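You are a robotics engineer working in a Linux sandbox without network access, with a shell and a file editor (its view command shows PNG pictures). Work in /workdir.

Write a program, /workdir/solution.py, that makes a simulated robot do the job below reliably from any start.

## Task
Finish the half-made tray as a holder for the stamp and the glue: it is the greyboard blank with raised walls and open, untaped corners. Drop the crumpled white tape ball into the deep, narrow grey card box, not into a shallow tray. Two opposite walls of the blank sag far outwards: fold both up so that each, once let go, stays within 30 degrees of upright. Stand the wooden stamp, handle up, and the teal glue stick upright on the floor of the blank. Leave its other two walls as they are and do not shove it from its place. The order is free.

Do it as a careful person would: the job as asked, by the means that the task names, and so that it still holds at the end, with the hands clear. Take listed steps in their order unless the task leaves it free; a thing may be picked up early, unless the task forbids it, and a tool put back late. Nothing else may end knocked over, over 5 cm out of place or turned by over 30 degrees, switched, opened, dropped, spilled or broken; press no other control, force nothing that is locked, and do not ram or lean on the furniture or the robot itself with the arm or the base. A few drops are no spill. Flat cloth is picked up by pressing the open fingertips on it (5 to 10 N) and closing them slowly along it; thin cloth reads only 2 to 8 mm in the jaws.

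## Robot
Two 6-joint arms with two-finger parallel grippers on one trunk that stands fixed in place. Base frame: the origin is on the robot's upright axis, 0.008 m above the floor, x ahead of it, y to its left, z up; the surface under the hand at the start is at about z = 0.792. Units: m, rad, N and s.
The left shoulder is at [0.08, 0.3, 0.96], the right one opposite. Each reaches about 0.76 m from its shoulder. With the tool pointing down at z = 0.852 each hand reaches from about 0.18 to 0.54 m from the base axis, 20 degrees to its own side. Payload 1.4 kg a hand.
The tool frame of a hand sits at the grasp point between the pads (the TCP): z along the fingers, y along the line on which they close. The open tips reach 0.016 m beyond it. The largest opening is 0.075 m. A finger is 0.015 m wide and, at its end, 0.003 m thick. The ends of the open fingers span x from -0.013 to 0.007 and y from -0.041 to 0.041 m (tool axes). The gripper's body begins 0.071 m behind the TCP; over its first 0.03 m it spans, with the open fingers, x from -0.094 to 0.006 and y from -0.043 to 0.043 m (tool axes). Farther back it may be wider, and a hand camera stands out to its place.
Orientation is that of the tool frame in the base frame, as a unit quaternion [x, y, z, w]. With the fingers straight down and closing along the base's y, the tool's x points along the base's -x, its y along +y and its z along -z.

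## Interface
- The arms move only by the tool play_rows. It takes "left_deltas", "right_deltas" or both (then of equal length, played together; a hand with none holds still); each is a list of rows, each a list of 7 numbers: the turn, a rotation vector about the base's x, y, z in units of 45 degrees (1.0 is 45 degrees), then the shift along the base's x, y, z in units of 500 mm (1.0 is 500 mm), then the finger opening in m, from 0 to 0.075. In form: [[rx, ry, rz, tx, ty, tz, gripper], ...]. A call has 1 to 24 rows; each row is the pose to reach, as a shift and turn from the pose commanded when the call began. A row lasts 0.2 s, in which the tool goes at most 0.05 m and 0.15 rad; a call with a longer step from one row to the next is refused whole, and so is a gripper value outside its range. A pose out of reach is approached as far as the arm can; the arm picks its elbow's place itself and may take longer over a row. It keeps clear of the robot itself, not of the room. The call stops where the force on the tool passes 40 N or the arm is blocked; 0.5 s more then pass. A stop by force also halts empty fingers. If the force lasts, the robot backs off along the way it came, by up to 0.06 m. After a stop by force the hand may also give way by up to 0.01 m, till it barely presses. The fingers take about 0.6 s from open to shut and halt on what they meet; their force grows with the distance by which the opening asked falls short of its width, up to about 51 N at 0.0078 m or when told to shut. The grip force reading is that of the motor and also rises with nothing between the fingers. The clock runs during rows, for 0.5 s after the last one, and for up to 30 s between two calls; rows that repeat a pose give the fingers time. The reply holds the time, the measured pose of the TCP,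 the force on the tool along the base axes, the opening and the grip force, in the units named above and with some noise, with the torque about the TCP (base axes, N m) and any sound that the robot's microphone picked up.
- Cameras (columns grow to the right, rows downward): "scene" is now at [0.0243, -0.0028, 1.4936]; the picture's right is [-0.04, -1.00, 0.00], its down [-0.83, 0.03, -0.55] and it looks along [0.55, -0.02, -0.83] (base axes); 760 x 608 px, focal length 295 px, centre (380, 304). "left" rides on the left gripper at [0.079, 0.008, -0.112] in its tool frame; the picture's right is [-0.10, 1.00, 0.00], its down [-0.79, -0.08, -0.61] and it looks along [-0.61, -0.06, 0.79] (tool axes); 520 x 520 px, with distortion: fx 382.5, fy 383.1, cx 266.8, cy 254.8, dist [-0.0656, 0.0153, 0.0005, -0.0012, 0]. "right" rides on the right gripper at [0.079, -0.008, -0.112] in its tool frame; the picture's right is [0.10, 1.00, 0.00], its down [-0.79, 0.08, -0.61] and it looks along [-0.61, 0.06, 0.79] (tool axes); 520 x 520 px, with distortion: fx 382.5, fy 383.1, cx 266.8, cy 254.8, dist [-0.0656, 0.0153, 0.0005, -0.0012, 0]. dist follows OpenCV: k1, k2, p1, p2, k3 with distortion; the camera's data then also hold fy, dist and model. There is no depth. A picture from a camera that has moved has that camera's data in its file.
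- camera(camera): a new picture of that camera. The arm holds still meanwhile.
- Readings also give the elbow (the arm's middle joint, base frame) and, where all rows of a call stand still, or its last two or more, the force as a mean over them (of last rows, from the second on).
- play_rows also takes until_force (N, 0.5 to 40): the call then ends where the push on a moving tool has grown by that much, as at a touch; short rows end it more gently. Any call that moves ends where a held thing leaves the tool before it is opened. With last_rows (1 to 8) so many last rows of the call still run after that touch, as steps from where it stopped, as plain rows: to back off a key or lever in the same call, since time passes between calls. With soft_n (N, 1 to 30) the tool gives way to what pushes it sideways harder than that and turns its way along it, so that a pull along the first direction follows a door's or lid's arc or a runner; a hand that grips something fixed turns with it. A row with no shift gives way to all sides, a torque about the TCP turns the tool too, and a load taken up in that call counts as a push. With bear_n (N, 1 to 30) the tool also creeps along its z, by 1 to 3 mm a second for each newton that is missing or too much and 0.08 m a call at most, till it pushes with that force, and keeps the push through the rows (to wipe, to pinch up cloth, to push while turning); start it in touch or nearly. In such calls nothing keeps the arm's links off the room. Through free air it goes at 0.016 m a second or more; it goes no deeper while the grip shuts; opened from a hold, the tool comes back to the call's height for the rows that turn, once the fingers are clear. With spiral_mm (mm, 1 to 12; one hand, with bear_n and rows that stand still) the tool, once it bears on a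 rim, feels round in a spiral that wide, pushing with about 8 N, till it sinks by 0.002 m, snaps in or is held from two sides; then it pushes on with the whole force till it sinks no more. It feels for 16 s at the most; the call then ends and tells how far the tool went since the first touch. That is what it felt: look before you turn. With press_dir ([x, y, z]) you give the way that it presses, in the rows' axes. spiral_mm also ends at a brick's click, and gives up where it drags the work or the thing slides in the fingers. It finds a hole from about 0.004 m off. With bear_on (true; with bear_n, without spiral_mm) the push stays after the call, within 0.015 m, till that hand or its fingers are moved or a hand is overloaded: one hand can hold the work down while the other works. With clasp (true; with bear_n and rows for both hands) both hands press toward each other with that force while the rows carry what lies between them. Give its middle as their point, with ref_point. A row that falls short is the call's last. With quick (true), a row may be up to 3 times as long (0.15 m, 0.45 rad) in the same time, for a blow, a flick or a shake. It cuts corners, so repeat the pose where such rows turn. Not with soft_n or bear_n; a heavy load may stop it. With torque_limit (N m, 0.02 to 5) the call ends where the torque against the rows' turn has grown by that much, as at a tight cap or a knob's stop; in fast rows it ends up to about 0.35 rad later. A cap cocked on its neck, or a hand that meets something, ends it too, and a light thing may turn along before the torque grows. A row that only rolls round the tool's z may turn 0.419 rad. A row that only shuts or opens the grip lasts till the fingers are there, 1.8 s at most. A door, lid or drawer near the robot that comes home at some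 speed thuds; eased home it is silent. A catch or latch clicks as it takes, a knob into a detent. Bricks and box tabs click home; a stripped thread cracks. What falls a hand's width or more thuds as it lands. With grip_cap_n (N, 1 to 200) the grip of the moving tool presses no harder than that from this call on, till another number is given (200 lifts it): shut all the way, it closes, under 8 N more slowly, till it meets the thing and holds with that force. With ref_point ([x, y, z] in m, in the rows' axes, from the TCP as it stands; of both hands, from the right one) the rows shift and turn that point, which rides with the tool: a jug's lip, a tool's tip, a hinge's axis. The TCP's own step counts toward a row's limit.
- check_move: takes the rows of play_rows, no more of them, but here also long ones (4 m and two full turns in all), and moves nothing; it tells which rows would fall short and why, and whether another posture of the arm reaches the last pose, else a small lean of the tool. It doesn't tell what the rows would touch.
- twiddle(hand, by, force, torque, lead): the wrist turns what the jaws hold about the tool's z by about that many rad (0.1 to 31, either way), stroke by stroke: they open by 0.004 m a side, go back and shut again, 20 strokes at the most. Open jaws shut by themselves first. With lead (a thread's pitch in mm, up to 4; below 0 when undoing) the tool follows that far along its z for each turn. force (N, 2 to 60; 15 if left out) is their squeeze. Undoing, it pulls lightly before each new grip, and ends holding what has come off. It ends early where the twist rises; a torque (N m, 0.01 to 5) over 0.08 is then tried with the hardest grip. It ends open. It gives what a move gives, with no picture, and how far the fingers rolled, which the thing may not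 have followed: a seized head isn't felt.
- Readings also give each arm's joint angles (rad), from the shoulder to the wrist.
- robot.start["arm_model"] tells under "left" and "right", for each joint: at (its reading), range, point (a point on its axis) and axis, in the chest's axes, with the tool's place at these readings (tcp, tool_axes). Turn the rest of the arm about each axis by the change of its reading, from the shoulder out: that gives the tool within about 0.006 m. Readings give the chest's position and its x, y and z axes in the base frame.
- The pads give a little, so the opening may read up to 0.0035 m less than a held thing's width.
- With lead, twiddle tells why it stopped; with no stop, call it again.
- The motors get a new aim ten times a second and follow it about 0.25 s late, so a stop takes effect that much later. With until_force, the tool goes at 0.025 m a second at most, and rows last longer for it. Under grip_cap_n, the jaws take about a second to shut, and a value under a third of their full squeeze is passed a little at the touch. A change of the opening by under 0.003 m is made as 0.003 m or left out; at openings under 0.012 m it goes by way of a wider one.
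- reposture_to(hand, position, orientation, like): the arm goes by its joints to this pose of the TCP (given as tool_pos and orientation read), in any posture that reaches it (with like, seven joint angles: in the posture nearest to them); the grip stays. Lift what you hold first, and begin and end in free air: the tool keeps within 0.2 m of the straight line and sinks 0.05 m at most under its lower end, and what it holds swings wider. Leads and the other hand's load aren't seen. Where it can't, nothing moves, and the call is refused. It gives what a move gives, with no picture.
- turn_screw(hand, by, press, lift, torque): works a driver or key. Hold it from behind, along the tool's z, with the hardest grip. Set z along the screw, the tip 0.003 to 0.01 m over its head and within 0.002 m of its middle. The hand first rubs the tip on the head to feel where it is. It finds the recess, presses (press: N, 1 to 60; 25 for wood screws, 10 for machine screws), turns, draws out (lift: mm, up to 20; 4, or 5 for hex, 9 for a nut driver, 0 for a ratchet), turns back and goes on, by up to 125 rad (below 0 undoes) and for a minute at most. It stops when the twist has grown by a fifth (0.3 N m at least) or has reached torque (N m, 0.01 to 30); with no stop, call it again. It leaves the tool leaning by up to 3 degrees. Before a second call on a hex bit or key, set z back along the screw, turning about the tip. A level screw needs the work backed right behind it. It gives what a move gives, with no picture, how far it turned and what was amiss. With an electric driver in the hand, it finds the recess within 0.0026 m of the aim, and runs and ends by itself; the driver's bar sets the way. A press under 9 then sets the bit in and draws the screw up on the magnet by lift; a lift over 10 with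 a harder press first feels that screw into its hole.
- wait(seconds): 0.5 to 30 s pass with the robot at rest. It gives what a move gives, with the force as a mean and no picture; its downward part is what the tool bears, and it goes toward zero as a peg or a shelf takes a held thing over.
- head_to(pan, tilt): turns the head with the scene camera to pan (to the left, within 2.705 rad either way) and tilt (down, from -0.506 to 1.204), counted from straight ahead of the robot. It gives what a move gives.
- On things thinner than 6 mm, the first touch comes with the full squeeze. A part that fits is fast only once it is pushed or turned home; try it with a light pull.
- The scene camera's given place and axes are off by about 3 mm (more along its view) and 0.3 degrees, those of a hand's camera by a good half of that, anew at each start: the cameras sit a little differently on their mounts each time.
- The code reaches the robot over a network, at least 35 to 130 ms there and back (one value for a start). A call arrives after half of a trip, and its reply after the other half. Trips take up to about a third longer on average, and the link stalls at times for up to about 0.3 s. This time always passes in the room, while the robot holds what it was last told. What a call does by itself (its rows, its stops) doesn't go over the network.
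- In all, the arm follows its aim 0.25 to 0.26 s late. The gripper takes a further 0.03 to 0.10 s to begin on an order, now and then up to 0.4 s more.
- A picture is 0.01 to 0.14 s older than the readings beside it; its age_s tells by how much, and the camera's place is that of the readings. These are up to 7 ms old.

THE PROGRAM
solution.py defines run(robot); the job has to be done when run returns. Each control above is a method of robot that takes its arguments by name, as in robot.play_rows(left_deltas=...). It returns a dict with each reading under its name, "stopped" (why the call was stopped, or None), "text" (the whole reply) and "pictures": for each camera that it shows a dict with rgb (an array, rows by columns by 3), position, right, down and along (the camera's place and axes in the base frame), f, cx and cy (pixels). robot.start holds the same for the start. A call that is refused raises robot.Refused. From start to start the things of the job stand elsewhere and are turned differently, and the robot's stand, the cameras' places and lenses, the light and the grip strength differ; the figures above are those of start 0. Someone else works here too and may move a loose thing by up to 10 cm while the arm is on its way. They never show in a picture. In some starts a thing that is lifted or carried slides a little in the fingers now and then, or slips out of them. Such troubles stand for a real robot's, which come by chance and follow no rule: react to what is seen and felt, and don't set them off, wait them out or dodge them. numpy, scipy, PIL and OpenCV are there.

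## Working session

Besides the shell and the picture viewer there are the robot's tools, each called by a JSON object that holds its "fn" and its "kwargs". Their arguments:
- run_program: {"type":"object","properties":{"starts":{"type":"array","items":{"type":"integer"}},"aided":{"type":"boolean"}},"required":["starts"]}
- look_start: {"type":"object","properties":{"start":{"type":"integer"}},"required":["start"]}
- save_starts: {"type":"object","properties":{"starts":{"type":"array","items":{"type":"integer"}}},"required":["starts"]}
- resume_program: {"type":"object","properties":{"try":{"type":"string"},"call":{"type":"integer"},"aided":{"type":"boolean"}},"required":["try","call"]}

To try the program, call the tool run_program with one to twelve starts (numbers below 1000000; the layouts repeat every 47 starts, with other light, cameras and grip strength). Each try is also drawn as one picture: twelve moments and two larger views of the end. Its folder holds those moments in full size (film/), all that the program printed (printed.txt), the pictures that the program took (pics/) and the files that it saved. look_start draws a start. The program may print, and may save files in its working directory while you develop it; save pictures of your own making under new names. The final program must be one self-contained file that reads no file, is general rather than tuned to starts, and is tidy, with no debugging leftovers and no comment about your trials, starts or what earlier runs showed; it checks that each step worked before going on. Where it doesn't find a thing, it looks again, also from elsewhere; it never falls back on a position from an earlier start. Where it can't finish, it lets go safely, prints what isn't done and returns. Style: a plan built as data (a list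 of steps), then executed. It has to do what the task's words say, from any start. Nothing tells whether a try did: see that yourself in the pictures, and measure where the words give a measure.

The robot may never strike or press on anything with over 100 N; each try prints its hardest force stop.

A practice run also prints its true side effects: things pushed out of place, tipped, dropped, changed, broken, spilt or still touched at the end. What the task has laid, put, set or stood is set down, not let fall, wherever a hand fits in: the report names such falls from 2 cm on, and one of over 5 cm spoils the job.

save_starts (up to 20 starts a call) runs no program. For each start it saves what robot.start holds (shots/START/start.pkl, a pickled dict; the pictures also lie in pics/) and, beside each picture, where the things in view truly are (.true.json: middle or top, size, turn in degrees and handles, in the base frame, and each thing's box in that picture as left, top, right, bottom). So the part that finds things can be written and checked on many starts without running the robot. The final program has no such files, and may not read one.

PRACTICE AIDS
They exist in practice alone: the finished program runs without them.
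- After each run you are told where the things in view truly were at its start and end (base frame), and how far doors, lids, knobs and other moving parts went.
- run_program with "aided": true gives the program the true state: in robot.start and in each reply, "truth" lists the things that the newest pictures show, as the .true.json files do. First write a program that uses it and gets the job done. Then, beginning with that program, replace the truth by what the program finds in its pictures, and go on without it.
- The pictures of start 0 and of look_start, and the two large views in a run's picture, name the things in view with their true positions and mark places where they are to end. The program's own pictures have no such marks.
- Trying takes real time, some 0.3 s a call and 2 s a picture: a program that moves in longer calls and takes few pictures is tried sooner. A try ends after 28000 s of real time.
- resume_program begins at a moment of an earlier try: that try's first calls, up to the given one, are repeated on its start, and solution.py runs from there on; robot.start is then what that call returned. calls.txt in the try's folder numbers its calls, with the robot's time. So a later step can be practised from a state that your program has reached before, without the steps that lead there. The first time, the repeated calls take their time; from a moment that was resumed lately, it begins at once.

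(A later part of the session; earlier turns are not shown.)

View /workdir/pics/m.png

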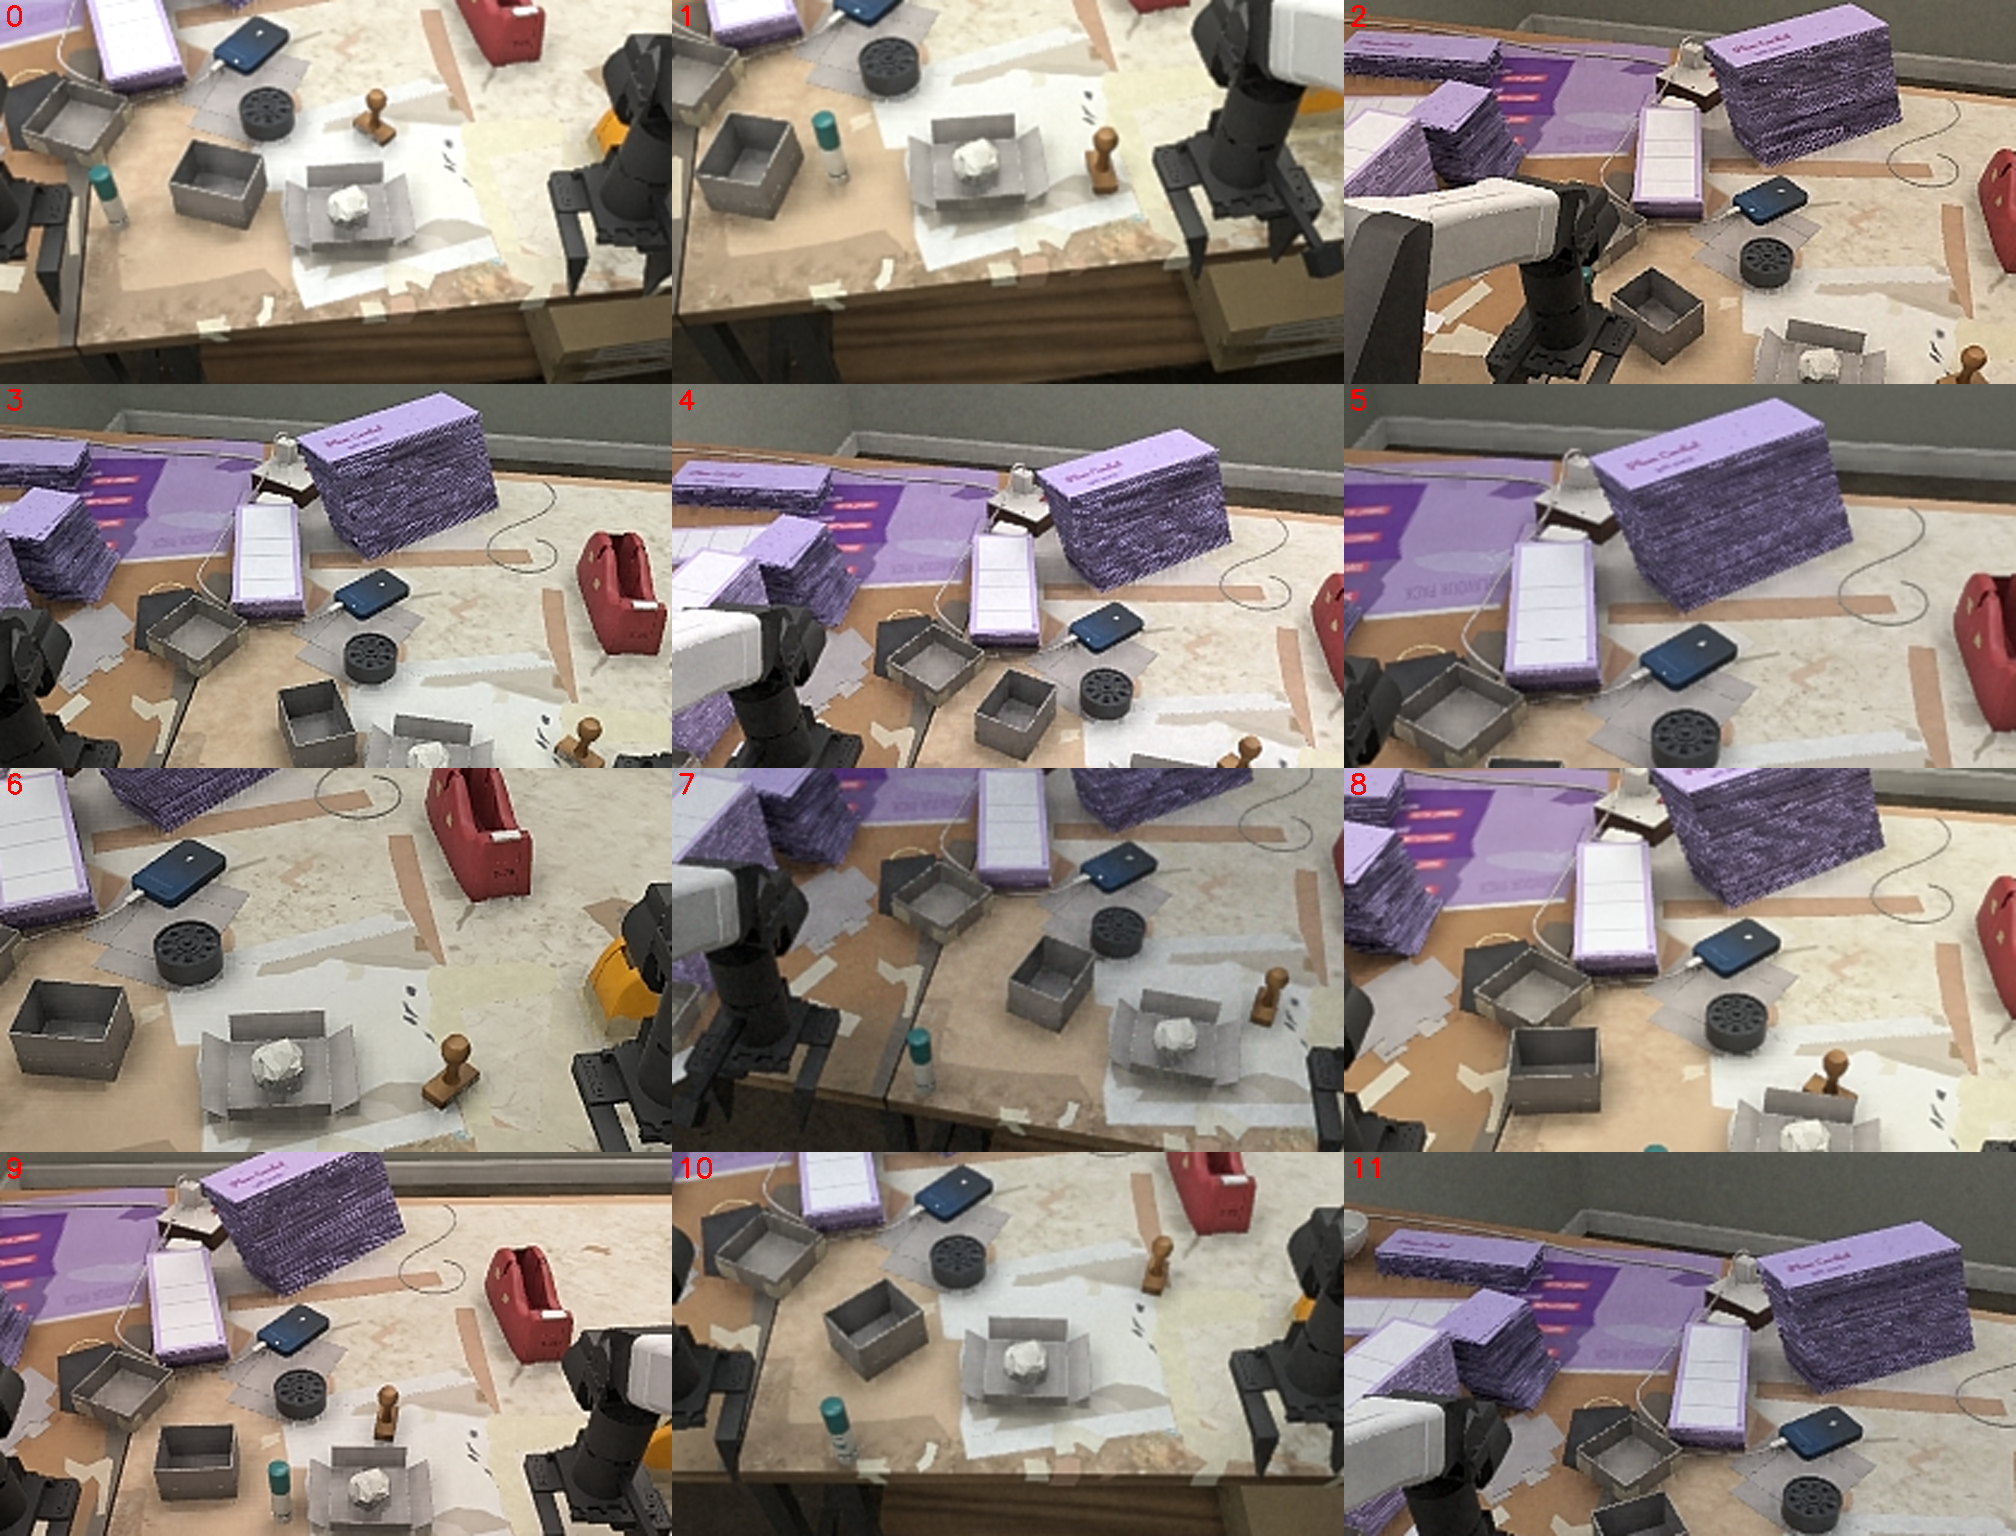

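```bash
cd /workdir; cat > tab.py <<'E'
import json,pickle,sys,os
for s in range(47):
    if not os.path.exists(f'shots/{s}'): continue
    T=[]
    for c in('scene','left','right'): T+=json.load(open(f'shots/{s}/pics/000_{c}.true.json'))['things']
    st=pickle.load(open(f'shots/{s}/start.pkl','rb'))
    D={t['name']:t for t in T}
    o=f"{s:2d} {st['head pan, tilt']} f{st['pictures']['scene']['f']:.0f} "
    for n in('greyboard blank','deep card box','lot stamp','glue stick','black tape spool'):
        if n in D: t=D[n]; o+=f" | {n.split()[-1]} {t['centre'][0]:.2f} {t['centre'][1]:+.2f} {t['yaw']:+4.0f}"
    print(o, D['greyboard blank']['foot_top_z'][0], st['left_tool_pos'][2])
E
python3 tab.py
```

```text
 0 [-0.04, 0.988] f295  | blank 0.57 -0.04  -88 | box 0.60 +0.11  +71 | stamp 0.71 -0.09 -135 | stick 0.57 +0.24 -166 0.792 0.8855
 1 [-0.199, 0.984] f327  | blank 0.61 -0.09  -96 | box 0.65 +0.16 +157 | stamp 0.58 -0.23 +176 | stick 0.64 +0.07 +121 0.809 0.8896
 2 [0.339, 0.773] f296  | blank 0.60 +0.04  -85 | box 0.60 +0.26 -115 | stamp 0.64 -0.12  -50 | stick 0.58 +0.35 +154 0.808 0.885
 3 [0.04, 0.763] f302  | blank 0.59 -0.09  -97 | box 0.63 +0.05 -160 | stamp 0.62 -0.27 -136 | stick 0.50 +0.03   +7 0.794 0.8909
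 4 [0.147, 0.75] f290  | blank 0.55 -0.10  -95 | box 0.66 +0.10 +160 | stamp 0.62 -0.20  +45 | stick 0.46 +0.12 +123 0.795 0.8857
 5 [0.112, 0.698] f390  | blank 0.57 -0.01  -92 | box 0.61 +0.23   +3 | stamp 0.66 -0.15 -111 | stick 0.60 +0.12  -83 0.799 0.8845
 6 [-0.075, 0.845] f377  | blank 0.61 +0.01  -91 | box 0.66 +0.21  +79 | stamp 0.58 -0.16  -50 | stick 0.58 +0.30   -9 0.799 0.8856
 7 [0.103, 0.899] f298  | blank 0.59 -0.14  -97 | box 0.66 +0.02  -24 | stamp 0.67 -0.25 +163 | stick 0.50 +0.15  +69 0.807 0.8847
 8 [0.038, 0.778] f350  | blank 0.58 -0.11  -98 | box 0.67 +0.16  -85 | stamp 0.66 -0.14  +54 | stick 0.51 +0.04  -80 0.804 0.8852
 9 [-0.054, 0.815] f285  | blank 0.55 -0.08  -94 | box 0.60 +0.14  +89 | stamp 0.67 -0.11  -14 | stick 0.53 +0.03  +97 0.81 0.8853
10 [-0.012, 0.962] f301  | blank 0.58 -0.04  -93 | box 0.63 +0.15 +131 | stamp 0.73 -0.21  -18 | stick 0.46 +0.17 -104 0.806 0.8853
11 [0.215, 0.698] f324  | blank 0.57 -0.07  -98 | box 0.64 +0.19  -55 | stamp 0.68 -0.22 -124 | stick 0.47 +0.17 +131 0.792 0.8853
12 [0.154, 0.756] f362  | blank 0.63 -0.03  -89 | box 0.63 +0.14 +126 | stamp 0.69 -0.17  +46 | stick 0.51 +0.07 +161 0.805 0.8852
13 [0.122, 0.977] f329  | blank 0.57 -0.09  -96 | box 0.63 +0.18  +13 | stamp 0.68 -0.20  +72 | stick 0.64 +0.04 +172 0.797 0.8861
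14 [-0.806, 0.724] f365  | blank 0.38 -0.46 -133 | box 0.48 -0.31 -153 | stick 0.52 -0.22 -132 | spool 0.57 -0.51 -111 0.798 0.8878
15 [-0.016, 0.695] f370  | blank 0.62 -0.07  -93 | box 0.67 +0.19  -68 | stamp 0.67 -0.26  -45 | stick 0.51 +0.15  -56 0.792 0.885
16 [0.147, 0.944] f380  | blank 0.59 -0.03  -91 | box 0.64 +0.17 -107 | stamp 0.69 -0.13  -40 | stick 0.55 +0.11 -141 0.81 0.8854
17 [0.185, 0.97] f304  | blank 0.61 -0.08  -90 | box 0.64 +0.19 -151 | stamp 0.76 -0.13  +77 | stick 0.58 +0.03  -28 0.807 0.8851
18 [0.124, 0.806] f331  | blank 0.61 -0.11  -94 | box 0.68 +0.10 -164 | stamp 0.75 -0.16  -13 | stick 0.56 +0.14 -152 0.806 0.885
19 [-0.175, 1.035] f292  | blank 0.60 -0.14  -99 | box 0.67 +0.11 +175 | stamp 0.65 -0.30  +37 | stick 0.62 +0.04  -54 0.799 0.8856
20 [-0.201, 0.763] f331  | blank 0.55 -0.08  -92 | box 0.59 +0.17 -126 | stamp 0.69 -0.19 -146 | stick 0.47 +0.03 -179 0.793 0.8856
21 [-0.206, 0.792] f298  | blank 0.59 -0.11  -97 | box 0.60 +0.03   +7 | stamp 0.74 -0.15 -140 | stick 0.50 +0.07  -62 0.792 0.8852
22 [-0.024, 0.986] f391  | blank 0.59 -0.07  -90 | box 0.61 +0.11  -81 | stamp 0.72 -0.12  -35 | stick 0.53 +0.23   -6 0.808 0.8853
23 [-0.094, 0.658] f344  | blank 0.62 -0.14  -96 | box 0.67 +0.05 -101 | stamp 0.67 -0.26  +65 | stick 0.55 -0.03 -154 0.8 0.8855
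24 [0.14, 0.688] f372  | blank 0.60 -0.06  -94 | box 0.66 +0.15  +88 | stamp 0.70 -0.13 +170 | stick 0.55 +0.23  +84 0.806 0.8854
25 [-0.353, 0.86] f346  | blank 0.60 -0.13  -95 | box 0.60 +0.03 +145 | stamp 0.74 -0.17 +106 | stick 0.49 +0.04  +85 0.799 0.8848
26 [0.232, 0.986] f285  | blank 0.61 +0.01  -89 | box 0.70 +0.22  -87 | stamp 0.60 -0.12  +60 | stick 0.57 +0.21 +167 0.809 0.8848
27 [0.262, 0.944] f287  | blank 0.61 -0.10  -96 | box 0.65 +0.17 +147 | stamp 0.69 -0.13 -113 | stick 0.61 +0.07  -42 0.809 0.8851
28 [0.253, 0.723] f364  | blank 0.61 -0.03  -93 | box 0.67 +0.16  -90 | stamp 0.71 -0.10  -32 | stick 0.53 +0.23  -32 0.798 0.8853
29 [0.264, 0.66] f288  | blank 0.58 -0.01  -89 | box 0.61 +0.19 -106 | stamp 0.67 -0.11   +4 | stick 0.62 +0.28 -123 0.799 0.8849
30 [-0.216, 0.916] f305  | blank 0.55 -0.03  -89 | box 0.55 +0.22  -57 | stamp 0.56 -0.21 -109 | stick 0.48 +0.06 -117 0.792 0.8885
31 [-0.108, 0.675] f331  | blank 0.61 +0.02  -85 | box 0.63 +0.16 +106 | stamp 0.59 -0.10  +14 | stick 0.59 +0.27   +9 0.794 0.8861
32 [-0.009, 1.011] f356  | blank 0.62 -0.13  -96 | box 0.64 +0.01 -122 | stamp 0.61 -0.31 +140 | stick 0.56 +0.16 +152 0.797 0.8869
33 [0.312, 0.948] f288  | blank 0.58 -0.03  -86 | box 0.59 +0.11  -40 | stamp 0.69 -0.10 -108 | stick 0.53 +0.21  -60 0.807 0.885
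34 [0.099, 0.803] f387  | blank 0.59 -0.10  -92 | box 0.64 +0.12  -18 | stamp 0.65 -0.21  +15 | stick 0.47 +0.07 +179 0.807 0.8855
```

{"fn": "look_start", "kwargs": {"start": 14}}

```text
t: 0.0
left_tool_pos: [0.3984, 0.3025, 0.8878]
left_orientation: [0.0, 1.0, 0.003, 0.003]
left_ft_force: [-0.2, 0.2, -0.6]
left_ft_torque: [0.02, 0.0, -0.02]
left_opening: 0.075
left_finger_force: 0.1
left_joint angles: [-0.003, 0.463, 0.0, 1.62, 1.052, 1.578, -0.003]
left_elbow: [0.1982, 0.2999, 1.196]
right_tool_pos: [0.3959, -0.3002, 0.8867]
right_orientation: [-0.002, 1.0, 0.002, -0.001]
right_ft_force: [-0.7, 0.6, -0.7]
right_ft_torque: [0.01, -0.01, -0.03]
right_opening: 0.075
right_finger_force: 0.0
right_joint angles: [-0.002, 0.463, 0.0, 1.627, 1.054, 1.567, -0.005]
right_elbow: [0.1977, -0.2999, 1.1959]
chest position: [-0.0, 0.0, 0.9601]
chest axes: [[1.0, 0.0, 0.0], [0.0, 1.0, 0.0], [0.0, 0.0, 1.0]]
head pan, tilt: [-0.806, 0.724]
pictures: runs/003_start14/pics/000_scene.png, runs/003_start14/pics/000_right.png, runs/003_start14/pics/000_left.png
```

```bash
cd /workdir; python3 -c "
import cv2,numpy as np
a=cv2.imread('shots/14/pics/000_scene.png');b=cv2.imread('shots/14/pics/000_right.png');c=cv2.imread('shots/14/pics/000_left.png')
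a=cv2.resize(a,None,fx=1040/608,fy=1040/608,interpolation=cv2.INTER_CUBIC)
cv2.imwrite('pics/m.png',np.hstack([a,np.vstack([b,c])]))
"; cat shots/14/pics/000_scene.true.json
```

```text
{"time_s": 0.0, "things": [{"name": "crumpled tape ball", "centre": [0.385, -0.462, 0.822], "size": [0.054, 0.053, 0.044], "yaw": -131.0, "tilt": 0, "foot_top_z": [0.799, 0.844], "box": [373, 366, 390, 385]}, {"name": "deep card box", "centre": [0.482, -0.31, 0.828], "size": [0.095, 0.075, 0.06], "yaw": -153.0, "tilt": 0, "foot_top_z": [0.798, 0.858], "box": [278, 373, 334, 411]}, {"name": "blank wall", "centre": [0.427, -0.415, 0.81], "handles": [[0.432, -0.41, 0.816]], "moves": "turns", "axis": [0.73, -0.68, 0.0], "pivot": [0.418, -0.425, 0.799], "now": 39.2, "shut_open": [0.0, 90.0], "box": [353, 357, 364, 395]}, {"name": "greyboard blank", "centre": [0.384, -0.461, 0.799], "size": [0.098, 0.098, 0.002], "yaw": -133.0, "tilt": 0, "foot_top_z": [0.798, 0.799], "box": [364, 362, 399, 391]}, {"name": "glue stick", "centre": [0.516, -0.221, 0.846], "size": [0.025, 0.024, 0.097], "yaw": -132.0, "tilt": 0, "foot_top_z": [0.798, 0.895], "box": [253, 376, 274, 412]}, {"name": "blank wall", "centre": [0.344, -0.424, 0.815], "handles": [[0.342, -0.422, 0.825]], "moves": "turns", "axis": [0.68, 0.73, 0.0], "pivot": [0.348, -0.428, 0.799], "now": 73.1, "shut_open": [0.0, 90.0], "box": [365, 389, 403, 396]}, {"name": "blank wall", "centre": [0.424, -0.499, 0.815], "handles": [[0.426, -0.501, 0.825]], "moves": "turns", "axis": [-0.68, -0.73, 0.0], "pivot": [0.42, -0.495, 0.799], "now": 73.1, "shut_open": [0.0, 90.0], "box": [364, 350, 373, 362]}, {"name": "black tape spool", "centre": [0.572, -0.507, 0.818], "size": [0.074, 0.074, 0.038], "yaw": -111.0, "tilt": 0, "foot_top_z": [0.799, 0.837], "box":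 [331, 318, 359, 338]}, {"name": "blank wall", "centre": [0.606, -0.466, 0.799], "handles": [[0.602, -0.456, 0.799]], "moves": "turns", "axis": [0.93, 0.37, 0.0], "pivot": [0.613, -0.484, 0.799], "now": 0.0, "shut_open": [0.0, 90.0], "box": [317, 322, 343, 340]}, {"name": "cream card strip", "centre": [0.638, -0.11, 0.798], "size": [0.083, 0.051, 0.001], "yaw": -131.0, "tilt": 0, "foot_top_z": [0.798, 0.799], "box": [177, 397, 214, 414]}, {"name": "cream card strip", "centre": [0.648, -0.085, 0.8], "size": [0.077, 0.043, 0.001], "yaw": -131.0, "tilt": 0, "foot_top_z": [0.799, 0.8], "box": [160, 400, 201, 419]}, {"name": "spoilt blank", "centre": [0.633, -0.535, 0.799], "size": [0.11, 0.11, 0.002], "yaw": -69.0, "tilt": 0, "foot_top_z": [0.798, 0.799], "box": [317, 317, 332, 326]}, {"name": "grey card tray", "centre": [0.745, -0.326, 0.818], "size": [0.101, 0.101, 0.035], "yaw": -158.0, "tilt": 0, "foot_top_z": [0.801, 0.836], "box": [223, 305, 277, 349]}, {"name": "white card strip", "centre": [0.657, 0.055, 0.798], "size": [0.075, 0.089, 0.001], "yaw": -131.0, "tilt": 0, "foot_top_z": [0.798, 0.799], "box": [87, 430, 134, 474]}, {"name": "cream card strip", "centre": [0.716, -0.114, 0.798], "size": [0.055, 0.089, 0.001], "yaw": -131.0, "tilt": 0, "foot_top_z": [0.798, 0.799], "box": [165, 369, 197, 400]}, {"name": "grey card tray", "centre": [0.733, 0.086, 0.816], "size": [0.101, 0.101, 0.035], "yaw": 137.0, "tilt": 1, "foot_top_z": [0.798, 0.834], "box": [31, 405, 119, 462]}]}
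```

View /workdir/pics/m.png

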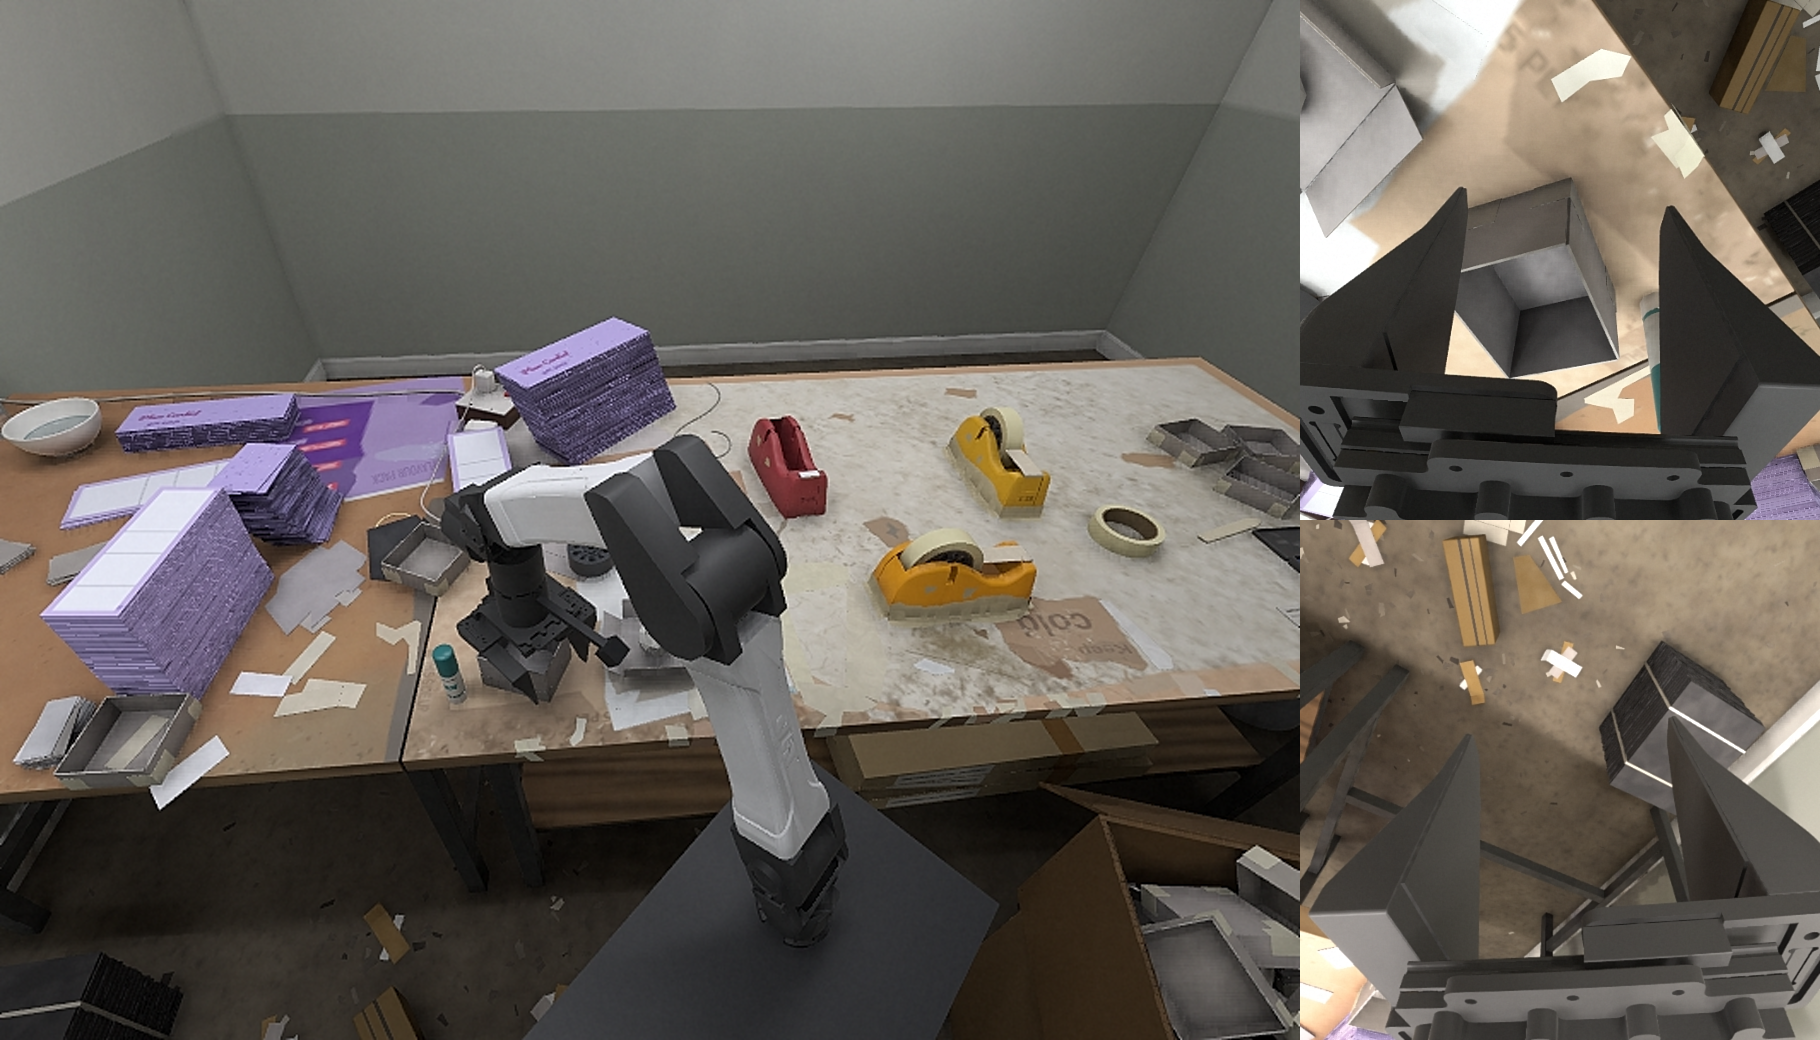

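{"fn": "save_starts", "kwargs": {"starts": [35,36,37,38,39,40,41,42,43,44,45,46]}}

```text
shots/35: start.pkl, pics/000_scene.true.json, pics/000_right.true.json, pics/000_left.true.json
shots/36: start.pkl, pics/000_scene.true.json, pics/000_right.true.json, pics/000_left.true.json
shots/37: start.pkl, pics/000_scene.true.json, pics/000_right.true.json, pics/000_left.true.json
shots/38: start.pkl, pics/000_scene.true.json, pics/000_right.true.json, pics/000_left.true.json
shots/39: start.pkl, pics/000_scene.true.json, pics/000_right.true.json, pics/000_left.true.json
shots/40: start.pkl, pics/000_scene.true.json, pics/000_right.true.json, pics/000_left.true.json
shots/41: start.pkl, pics/000_scene.true.json, pics/000_right.true.json, pics/000_left.true.json
shots/42: start.pkl, pics/000_scene.true.json, pics/000_right.true.json, pics/000_left.true.json
shots/43: start.pkl, pics/000_scene.true.json, pics/000_right.true.json, pics/000_left.true.json
shots/44: start.pkl, pics/000_scene.true.json, pics/000_right.true.json, pics/000_left.true.json
shots/45: start.pkl, pics/000_scene.true.json, pics/000_right.true.json, pics/000_left.true.json
shots/46: start.pkl, pics/000_scene.true.json, pics/000_right.true.json, pics/000_left.true.json
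```

```bash
cd /workdir; python3 tab.py | tail -12
```

```text
35 [0.173, 0.726] f351  | blank 0.56 -0.05  -89 | box 0.65 +0.16  -87 | stamp 0.58 -0.18  +81 | stick 0.56 +0.12   +9 0.8 0.8854
36 [-0.253, 0.833] f328  | blank 0.54 -0.12  -98 | box 0.62 +0.05  +82 | stamp 0.62 -0.20 +157 | stick 0.51 +0.06 +122 0.799 0.887
37 [-0.506, 0.923] f382  | blank 0.39 -0.39 -131 | box 0.60 -0.30 -129 | stamp 0.36 -0.61  -18 | stick 0.61 -0.21  -38 0.791 0.8852
38 [-0.192, 0.689] f346  | blank 0.57 -0.09  -97 | box 0.70 +0.10  -95 | stamp 0.67 -0.15  +91 | stick 0.57 +0.18  -31 0.793 0.8852
39 [0.059, 0.724] f318  | blank 0.64 +0.03  -87 | box 0.66 +0.24  +98 | stamp 0.68 -0.15  -66 | stick 0.57 +0.11 -151 0.793 0.8856
40 [0.169, 0.986] f295  | blank 0.63 -0.11  -97 | box 0.66 +0.10  -38 | stamp 0.72 -0.14  -58 | stick 0.69 -0.00 +123 0.804 0.8862
41 [-0.239, 0.862] f335  | blank 0.60 -0.08  -89 | box 0.70 +0.13  -87 | stamp 0.59 -0.26 -124 | stick 0.60 +0.11 +155 0.803 0.8853
42 [0.04, 0.822] f333  | blank 0.60 -0.12  -96 | box 0.64 +0.17   -2 | stamp 0.57 -0.23  -43 | stick 0.60 +0.07  -91 0.8 0.8854
43 [-0.272, 0.796] f381  | blank 0.59 -0.13  -95 | box 0.64 +0.02  +70 | stamp 0.56 -0.29  -58 | stick 0.70 +0.10  -79 0.808 0.8848
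44 [-0.122, 0.869] f370  | blank 0.60 -0.08  -96 | box 0.65 +0.19  -76 | stamp 0.73 -0.22 -113 | stick 0.54 +0.07  -62 0.804 0.8854
45 [0.016, 0.967] f341  | blank 0.59 -0.12  -97 | box 0.66 +0.04 +102 | stamp 0.71 -0.28 -164 | stick 0.56 +0.04 -133 0.804 0.8848
46 [-0.37, 0.798] f312  | blank 0.62 -0.12  -96 | box 0.73 +0.07  +94 | stamp 0.69 -0.32 +120 | stick 0.61 +0.07 -106 0.8 0.8857
```

```bash
cd /workdir; cat > kin.py <<'E'
import numpy as np, pickle
from scipy.spatial.transform import Rotation as Rot
class Kin:
    def __init__(s,m,chest):
        k=[0,1,3,4,5,6]
        s.at=np.array(m['at'])[k]; s.rng=np.array(m['range'])[k]
        s.pt=np.array(m['point'])[k]+chest; a=np.array(m['axis'])[k]; s.ax=a/np.linalg.norm(a,axis=1)[:,None]
        s.tcp=np.array(m['tcp'])+chest; s.R0=Rot.from_matrix(np.array(m['tool_axes']).T).as_matrix()
    def fk(s,q):
        R=np.eye(3);t=np.zeros(3);P=[];A=[]
        for i in range(6):
            P.append(R@s.pt[i]+t);A.append(R@s.ax[i])
            Ri=Rot.from_rotvec(s.ax[i]*(q[i]-s.at[i])).as_matrix()
            t=t+R@(s.pt[i]-Ri@s.pt[i]);R=R@Ri
        return R@s.tcp+t,R@s.R0,np.array(P),np.array(A)
    def ik(s,p,R,q=None):
        q=s.at.copy() if q is None else q.copy()
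        for _ in range(60):
            pp,RR,P,A=s.fk(q)
            e=np.r_[p-pp,0.3*Rot.from_matrix(R@RR.T).as_rotvec()]
            if np.linalg.norm(e)<1e-4:break
            J=np.vstack([np.cross(A,pp-P).T,0.3*A.T])
            dq=np.linalg.solve(J.T@J+1e-4*np.eye(6),J.T@e)
            q=np.clip(q+dq*min(1,0.4/np.abs(dq).max()),s.rng[:,0],s.rng[:,1])
        return q,np.linalg.norm(e)
DOWN=np.diag([-1.,1,-1])
def ori(head,tilt,roll=0):
    return Rot.from_euler('ZY',[head,-tilt]).as_matrix()@DOWN@Rot.from_euler('z',roll).as_matrix()
if __name__=='__main__':
    st=pickle.load(open('shots/0/start.pkl','rb'))
    K=Kin(st['arm_model']['right'],np.array(st['chest position']))
    for z in (0.81,0.86,0.9,0.95,1.0,1.1):
      print('z',z)
      for tilt in (-30,-15,0,10,20,30,40,50,60,70,80,90):
        ok=[r for r in np.arange(0.1,0.85,0.01) if K.ik(np.array([0.06+r,-0.3,z]),ori(0,np.radians(tilt)))[1]<1e-3]
        print('   ',tilt,ok and (round(float(ok[0]),2),round(float(ok[-1]),2)),end='')
      print()
    import json
    for s in range(47):
        T=[]
        for c in('scene','left','right'): T+=json.load(open(f'shots/{s}/pics/000_{c}.true.json'))['things']
        D={t['name']:t for t in T}
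        o=f'{s:2d}'
        for n in('greyboard blank','deep card box','lot stamp','glue stick'):
            if n in D:
                c=np.array(D[n]['centre'][:2]); 
                b=np.array(D['greyboard blank']['centre'][:2]);y=np.radians(D['greyboard blank']['yaw']+90)
                d=c-b; d=[d[0]*np.cos(y)+d[1]*np.sin(y),-d[0]*np.sin(y)+d[1]*np.cos(y)]
                o+=f" | {n.split()[-1]} L{np.linalg.norm(c-[.06,.3]):.2f} R{np.linalg.norm(c-[.06,-.3]):.2f}"+(f" ({d[0]:+.3f},{d[1]:+.3f})" if 'blank' not in n else '')
        print(o)
E
python3 kin.py
```

```text
z 0.81
    -30 (0.1, 0.33)    -15 (0.1, 0.41)    0 (0.1, 0.48)    10 (0.1, 0.52)    20 (0.1, 0.57)    30 (0.13, 0.61)    40 (0.2, 0.65)    50 (0.26, 0.69)    60 (0.3, 0.72)    70 (0.35, 0.74)    80 (0.47, 0.76)    90 (0.56, 0.76)
z 0.86
    -30 (0.1, 0.3)    -15 (0.1, 0.39)    0 (0.1, 0.47)    10 (0.1, 0.51)    20 (0.1, 0.55)    30 (0.1, 0.6)    40 (0.11, 0.64)    50 (0.16, 0.68)    60 (0.27, 0.72)    70 (0.32, 0.74)    80 (0.4, 0.76)    90 (0.52, 0.77)
z 0.9
    -30 (0.1, 0.26)    -15 (0.1, 0.36)    0 (0.1, 0.45)    10 (0.1, 0.5)    20 (0.1, 0.54)    30 (0.1, 0.59)    40 (0.1, 0.63)    50 (0.14, 0.67)    60 (0.18, 0.71)    70 (0.29, 0.74)    80 (0.33, 0.76)    90 (0.47, 0.77)
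z 0.95
    -30 (0.1, 0.17)    -15 (0.1, 0.3)    0 (0.1, 0.41)    10 (0.1, 0.47)    20 (0.1, 0.52)    30 (0.1, 0.57)    40 (0.1, 0.61)    50 (0.1, 0.66)    60 (0.16, 0.7)    70 (0.2, 0.73)    80 (0.29, 0.76)    90 (0.34, 0.77)
z 1.0
    -30 []    -15 []    0 (0.1, 0.35)    10 (0.1, 0.43)    20 (0.1, 0.49)    30 (0.1, 0.54)    40 (0.1, 0.59)    50 (0.1, 0.64)    60 (0.11, 0.68)    70 (0.17, 0.72)    80 (0.21, 0.75)    90 (0.24, 0.77)
z 1.1
    -30 []    -15 []    0 []    10 []    20 (0.19, 0.36)    30 (0.12, 0.46)    40 (0.1, 0.51)    50 (0.1, 0.57)    60 (0.1, 0.62)    70 (0.1, 0.67)    80 (0.12, 0.71)    90 (0.18, 0.74)
 0 | blank L0.61 R0.57 | box L0.57 R0.68 (+0.040,+0.158) | stamp L0.75 R0.68 (+0.140,-0.047) | stick L0.51 R0.74 (+0.010,+0.284)
 1 | blank L0.67 R0.59 | box L0.61 R0.74 (+0.011,+0.249) | stamp L0.74 R0.52 (-0.018,-0.140) | stick L0.62 R0.68 (+0.009,+0.157)
 2 | blank L0.59 R0.64 | box L0.55 R0.78 (+0.028,+0.213) | stamp L0.71 R0.60 (+0.026,-0.169) | stick L0.53 R0.84 (+0.015,+0.307)
 3 | blank L0.65 R0.57 | box L0.62 R0.67 (+0.025,+0.143) | stamp L0.80 R0.56 (+0.050,-0.183) | stick L0.52 R0.55 (-0.101,+0.098)
 4 | blank L0.63 R0.53 | box L0.64 R0.72 (+0.094,+0.206) | stamp L0.75 R0.57 (+0.077,-0.091) | stick L0.44 R0.58 (-0.108,+0.218)
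 5 | blank L0.59 R0.59 | box L0.56 R0.76 (+0.036,+0.236) | stamp L0.75 R0.62 (+0.094,-0.141) | stick L0.57 R0.68 (+0.029,+0.124)
 6 | blank L0.62 R0.63 | box L0.61 R0.79 (+0.050,+0.204) | stamp L0.70 R0.54 (-0.024,-0.167) | stick L0.52 R0.80 (-0.032,+0.295)
 7 | blank L0.69 R0.56 | box L0.66 R0.68 (+0.045,+0.163) | stamp L0.82 R0.61 (+0.087,-0.107) | stick L0.47 R0.63 (-0.127,+0.278)
 8 | blank L0.67 R0.56 | box L0.62 R0.76 (+0.045,+0.279) | stamp L0.75 R0.62 (+0.082,-0.022) | stick L0.52 R0.56 (-0.099,+0.138)
 9 | blank L0.62 R0.54 | box L0.56 R0.69 (+0.034,+0.218) | stamp L0.74 R0.64 (+0.124,-0.025) | stick L0.54 R0.57 (-0.029,+0.108)
10 | blank L0.62 R0.58 | box L0.59 R0.72 (+0.036,+0.184) | stamp L0.85 R0.68 (+0.163,-0.169) | stick L0.43 R0.62 (-0.127,+0.197)
11 | blank L0.63 R0.55 | box L0.59 R0.76 (+0.032,+0.274) | stamp L0.81 R0.62 (+0.130,-0.132) | stick L0.43 R0.62 (-0.127,+0.222)
12 | blank L0.66 R0.64 | box L0.59 R0.72 (-0.003,+0.164) | stamp L0.78 R0.64 (+0.050,-0.142) | stick L0.50 R0.58 (-0.121,+0.100)
13 | blank L0.64 R0.56 | box L0.58 R0.75 (+0.025,+0.274) | stamp L0.80 R0.63 (+0.119,-0.105) | stick L0.63 R0.67 (+0.048,+0.128)
14 | blank L0.83 R0.36 | box L0.74 R0.42 (-0.031,+0.177) | stick L0.69 R0.46 (-0.067,+0.266)
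15 | blank L0.67 R0.60 | box L0.62 R0.78 (+0.036,+0.260) | stamp L0.83 R0.61 (+0.066,-0.189) | stick L0.48 R0.64 (-0.116,+0.209)
16 | blank L0.62 R0.59 | box L0.59 R0.75 (+0.050,+0.201) | stamp L0.76 R0.65 (+0.100,-0.096) | stick L0.52 R0.64 (-0.040,+0.140)
17 | blank L0.67 R0.59 | box L0.59 R0.76 (+0.033,+0.269) | stamp L0.82 R0.72 (+0.154,-0.046) | stick L0.59 R0.62 (-0.022,+0.112)
18 | blank L0.68 R0.58 | box L0.65 R0.74 (+0.062,+0.208) | stamp L0.83 R0.70 (+0.148,-0.044) | stick L0.53 R0.67 (-0.060,+0.244)
19 | blank L0.70 R0.57 | box L0.64 R0.74 (+0.030,+0.263) | stamp L0.84 R0.59 (+0.070,-0.148) | stick L0.62 R0.66 (-0.010,+0.187)
20 | blank L0.63 R0.54 | box L0.54 R0.70 (+0.023,+0.254) | stamp L0.80 R0.64 (+0.145,-0.102) | stick L0.49 R0.53 (-0.086,+0.111)
21 | blank L0.67 R0.56 | box L0.61 R0.64 (-0.002,+0.141) | stamp L0.81 R0.69 (+0.153,-0.020) | stick L0.50 R0.57 (-0.111,+0.169)
22 | blank L0.64 R0.58 | box L0.58 R0.68 (+0.020,+0.175) | stamp L0.79 R0.69 (+0.136,-0.055) | stick L0.48 R0.71 (-0.053,+0.296)
23 | blank L0.71 R0.58 | box L0.66 R0.71 (+0.034,+0.191) | stamp L0.82 R0.61 (+0.060,-0.114) | stick L0.59 R0.56 (-0.086,+0.099)
24 | blank L0.65 R0.59 | box L0.62 R0.75 (+0.045,+0.210) | stamp L0.78 R0.67 (+0.106,-0.069) | stick L0.50 R0.72 (-0.072,+0.287)
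25 | blank L0.69 R0.57 | box L0.61 R0.63 (-0.012,+0.161) | stamp L0.83 R0.69 (+0.145,-0.025) | stick L0.51 R0.55 (-0.120,+0.157)
26 | blank L0.62 R0.63 | box L0.65 R0.82 (+0.100,+0.208) | stamp L0.69 R0.57 (-0.003,-0.129) | stick L0.52 R0.72 (-0.034,+0.205)
27 | blank L0.68 R0.58 | box L0.61 R0.76 (+0.015,+0.277) | stamp L0.76 R0.65 (+0.080,-0.021) | stick L0.59 R0.66 (-0.019,+0.179)
28 | blank L0.64 R0.61 | box L0.63 R0.77 (+0.054,+0.198) | stamp L0.76 R0.68 (+0.104,-0.061) | stick L0.47 R0.71 (-0.096,+0.261)
29 | blank L0.61 R0.60 | box L0.57 R0.74 (+0.035,+0.200) | stamp L0.74 R0.64 (+0.088,-0.097) | stick L0.56 R0.80 (+0.039,+0.289)
30 | blank L0.59 R0.56 | box L0.50 R0.71 (+0.012,+0.244) | stamp L0.72 R0.50 (+0.008,-0.187) | stick L0.48 R0.55 (-0.064,+0.088)
31 | blank L0.62 R0.64 | box L0.59 R0.73 (+0.029,+0.140) | stamp L0.66 R0.57 (-0.032,-0.112) | stick L0.53 R0.77 (-0.002,+0.252)
32 | blank L0.71 R0.59 | box L0.65 R0.65 (-0.002,+0.140) | stamp L0.82 R0.55 (+0.007,-0.180) | stick L0.52 R0.68 (-0.095,+0.283)
33 | blank L0.61 R0.59 | box L0.56 R0.67 (+0.022,+0.140) | stamp L0.74 R0.66 (+0.101,-0.076) | stick L0.48 R0.70 (-0.028,+0.240)
34 | blank L0.67 R0.57 | box L0.60 R0.72 (+0.035,+0.219) | stamp L0.78 R0.60 (+0.060,-0.109) | stick L0.48 R0.55 (-0.126,+0.158)
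35 | blank L0.61 R0.55 | box L0.61 R0.75 (+0.098,+0.209) | stamp L0.71 R0.54 (+0.027,-0.123) | stick L0.53 R0.65 (+0.003,+0.177)
36 | blank L0.64 R0.51 | box L0.61 R0.66 (+0.050,+0.185) | stamp L0.75 R0.57 (+0.091,-0.058) | stick L0.51 R0.58 (-0.061,+0.182)
37 | blank L0.76 R0.34 | box L0.80 R0.54 (+0.098,+0.209) | stamp L0.96 R0.43 (+0.127,-0.181) | stick L0.75 R0.56 (+0.048,+0.283)
38 | blank L0.64 R0.55 | box L0.67 R0.75 (+0.100,+0.208) | stamp L0.76 R0.63 (+0.107,-0.045) | stick L0.52 R0.70 (-0.037,+0.267)
39 | blank L0.64 R0.67 | box L0.60 R0.81 (+0.033,+0.216) | stamp L0.77 R0.64 (+0.030,-0.183) | stick L0.55 R0.66 (-0.062,+0.086)
40 | blank L0.70 R0.60 | box L0.63 R0.72 (+0.001,+0.206) | stamp L0.79 R0.68 (+0.091,-0.019) | stick L0.70 R0.70 (+0.049,+0.113)
41 | blank L0.66 R0.59 | box L0.66 R0.77 (+0.102,+0.207) | stamp L0.77 R0.53 (-0.017,-0.187) | stick L0.57 R0.67 (-0.003,+0.184)
42 | blank L0.69 R0.57 | box L0.60 R0.75 (+0.014,+0.293) | stamp L0.74 R0.52 (-0.016,-0.112) | stick L0.59 R0.65 (-0.021,+0.192)
43 | blank L0.68 R0.55 | box L0.64 R0.66 (+0.035,+0.149) | stamp L0.77 R0.50 (-0.015,-0.164) | stick L0.67 R0.76 (+0.094,+0.238)
44 | blank L0.66 R0.58 | box L0.60 R0.77 (+0.024,+0.272) | stamp L0.85 R0.68 (+0.150,-0.128) | stick L0.53 R0.61 (-0.075,+0.145)
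45 | blank L0.67 R0.56 | box L0.66 R0.69 (+0.055,+0.168) | stamp L0.87 R0.66 (+0.146,-0.140) | stick L0.57 R0.60 (-0.044,+0.152)
46 | blank L0.70 R0.59 | box L0.71 R0.77 (+0.091,+0.209) | stamp L0.88 R0.63 (+0.094,-0.182) | stick L0.59 R0.66 (-0.035,+0.194)
```

```bash
cd /workdir; cat > base.py <<'E'
import numpy as np, pickle, time, os
from scipy.spatial.transform import Rotation as Rot
from kin import *
np.set_printoptions(precision=4,suppress=True,linewidth=200)
LOG=[]
class Arm:
    def __init__(s,robot,side):
        s.robot=robot;s.side=side;st=robot.start
        s.K=Kin(st['arm_model'][side],np.array(st['chest position']))
        s.read(st); s.cp=s.p.copy(); s.cR=s.R.copy(); s.g=0.075
    def read(s,r):
        s.r=r
        s.p=np.array(r[s.side+'_tool_pos']);s.R=Rot.from_quat(r[s.side+'_orientation']).as_matrix()
        s.open=r[s.side+'_opening'];s.F=np.array(r[s.side+'_ft_force'])
    def go(s,p=None,R=None,g=None,step=0.04,hold=0,tag='',**kw):
        p=s.cp if p is None else np.array(p,float);R=s.cR if R is None else R; g=s.g if g is None else g
        rv=Rot.from_matrix(R@s.cR.T).as_rotvec();d=p-s.cp
        n=int(max(1,np.ceil(np.linalg.norm(d)/step),np.ceil(np.linalg.norm(rv)/0.14)))
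        if n+hold>24:
            s.go(s.cp+d/2,Rot.from_rotvec(rv/2).as_matrix()@s.cR,g,step,0,**kw); return s.go(p,R,g,step,hold,tag,**kw)
        rows=[list(rv*min(1,i/n)/(np.pi/4))+list(d*min(1,i/n)/0.5)+[g] for i in range(1,n+1+hold)]
        r=s.robot.play_rows(**{s.side+'_deltas':rows},**kw)
        s.cp,s.cR,s.g=p,R,g; s.read(r)
        print(tag,s.side,'t',r['t'],'cmd',p,'err mm',(1000*(s.p-p)).round(1),'deg',np.degrees(Rot.from_matrix(s.R@R.T).as_rotvec()).round(1),'F',s.F,'open',s.open,r[s.side+'_finger_force'],r['stopped'])
        LOG.append((tag,r))
        return r
    def pic(s,cam=None,tag=''):
        r=s.robot.camera(camera=cam or s.side);LOG.append((tag,r));return r
def dump(): pickle.dump(LOG,open('log.pkl','wb'))
E
cat > solution.py <<'E'
from base import *
def run(robot):
    print(os.getcwd(), [a for a in dir(robot) if not a.startswith('_')])
    LOG.append(('start',robot.start))
    T={t['name']:t for t in robot.start['truth']}
    b=np.array(T['greyboard blank']['centre'])
    A=Arm(robot,'right')
    h=np.arctan2(b[1]+.3,b[0]-.06);u=np.array([np.cos(h),np.sin(h),0]);Z=np.array([0,0,1.])
    r=A.go(A.cp+[0,0,0.06])
    print(r['text'],r.keys(),r['pictures'].keys())
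    for back,up,tilt in ((0.15,0.12,0),(0.10,0.10,10),(0.05,0.10,20),(0.03,0.07,30),(0.05,0.10,45),(0.15,0.15,30),(0.25,0.15,-10)):
        A.go(b-back*u+up*Z,ori(h,np.radians(tilt)),hold=1)
        r=A.pic(); A.pic('scene')
    print(r['text'])
    print(robot.check_move(right_deltas=[[0,0,0,0.8,0,0,0.07]])['text'])
    dump()
E
```

```text
(no output)
```

{"fn": "run_program", "kwargs": {"starts": [0], "aided": true}}

```text
start 0: the program crashed; ended at 0 s after 0 calls; force stops 0; side effects: none; picture: runs/005_start0/film.png
truly, at the start (base frame, m): crumpled tape ball middle [0.567, -0.045, 0.815], turned -86.0 degrees; deep card box middle [0.6, 0.114, 0.822], turned 71.0 degrees; blank wall middle [0.568, -0.107, 0.803], turned to 39.2 degrees (shut 0.0, open 90.0); blank wall middle [0.563, 0.018, 0.803], turned to 39.2 degrees (shut 0.0, open 90.0); lot stamp middle [0.708, -0.087, 0.829], turned -135.0 degrees; greyboard blank middle [0.566, -0.045, 0.792], turned -88.0 degrees; glue stick middle [0.566, 0.239, 0.84], turned -166.0 degrees; cream card strip middle [0.493, 0.383, 0.792], turned -86.0 degrees; cream card strip middle [0.482, 0.407, 0.793], turned -86.0 degrees; cream card strip middle [0.551, 0.435, 0.792], turned -86.0 degrees; white card strip middle [0.507, 0.48, 0.793], turned -86.0 degrees; white card strip middle [0.388, 0.511, 0.792], turned -86.0 degrees; blank wall middle [0.511, -0.047, 0.809], turned to 73.1 degrees (shut 0.0, open 90.0); tape roll middle [0.655, -0.453, 0.864], turned to -0.0 degrees (shut 0.0, open 360.0); grey card tray middle [0.42, 0.588, 0.81], turned -178.0 degrees; tape dispenser middle [0.657, -0.484, 0.839], turned -86.0 degrees
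truly, at the end (base frame, m): crumpled tape ball middle [0.567, -0.045, 0.815], turned -86.0 degrees; deep card box middle [0.6, 0.114, 0.822], turned 71.0 degrees; blank wall middle [0.568, -0.107, 0.803], turned to 39.2 degrees (shut 0.0, open 90.0); blank wall middle [0.563, 0.018, 0.803], turned to 39.2 degrees (shut 0.0, open 90.0); lot stamp middle [0.708, -0.087, 0.829], turned -135.0 degrees; greyboard blank middle [0.566, -0.045, 0.792], turned -88.0 degrees; glue stick middle [0.566, 0.239, 0.84], turned -166.0 degrees; cream card strip middle [0.493, 0.383, 0.792], turned -86.0 degrees; cream card strip middle [0.482, 0.407, 0.793], turned -86.0 degrees; cream card strip middle [0.551, 0.435, 0.792], turned -86.0 degrees; white card strip middle [0.507, 0.48, 0.793], turned -86.0 degrees; white card strip middle [0.388, 0.511, 0.792], turned -86.0 degrees; blank wall middle [0.511, -0.047, 0.809], turned to 73.1 degrees (shut 0.0, open 90.0); tape roll middle [0.655, -0.453, 0.864], turned to -0.0 degrees (shut 0.0, open 360.0); grey card tray middle [0.42, 0.588, 0.81], turned -178.0 degrees; tape dispenser middle [0.657, -0.484, 0.839], turned -86.0 degrees
truly, parts that move: blank wall turns from 0 (shut) to 90 (open) degrees: 39.2 at the start, 39.2 to 39.2 on the way, 39.2 at the end; blank wall turns from 0 (shut) to 90 (open) degrees: 39.2 at the start, 39.2 to 39.2 on the way, 39.2 at the end; blank wall turns from 0 (shut) to 90 (open) degrees: 73.1 at the start, 73.1 to 73.1 on the way, 73.1 at the end; tape roll turns from 0 (shut) to 360 (open) degrees: -0 at the start, -0 to -0 on the way, -0 at the end
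Traceback (most recent call last):
  File "solution.py", line 1, in <module>
    from base import *
ModuleNotFoundError: No module named 'base'
```

```bash
cd /workdir; mv solution.py exp1.py; cat > mk.sh <<'E'
#!/bin/bash
# usage: mk.sh files...
cd /workdir
for f in "$@"; do sed '/^if __name__/,$d' $f | grep -v -E '^from (base|kin|vis|vision|motion|task) import' ; done > solution.py
python3 -m py_compile solution.py && wc -l solution.py
E
chmod +x mk.sh; ./mk.sh kin.py base.py exp1.py
```

```text
71 solution.py
```

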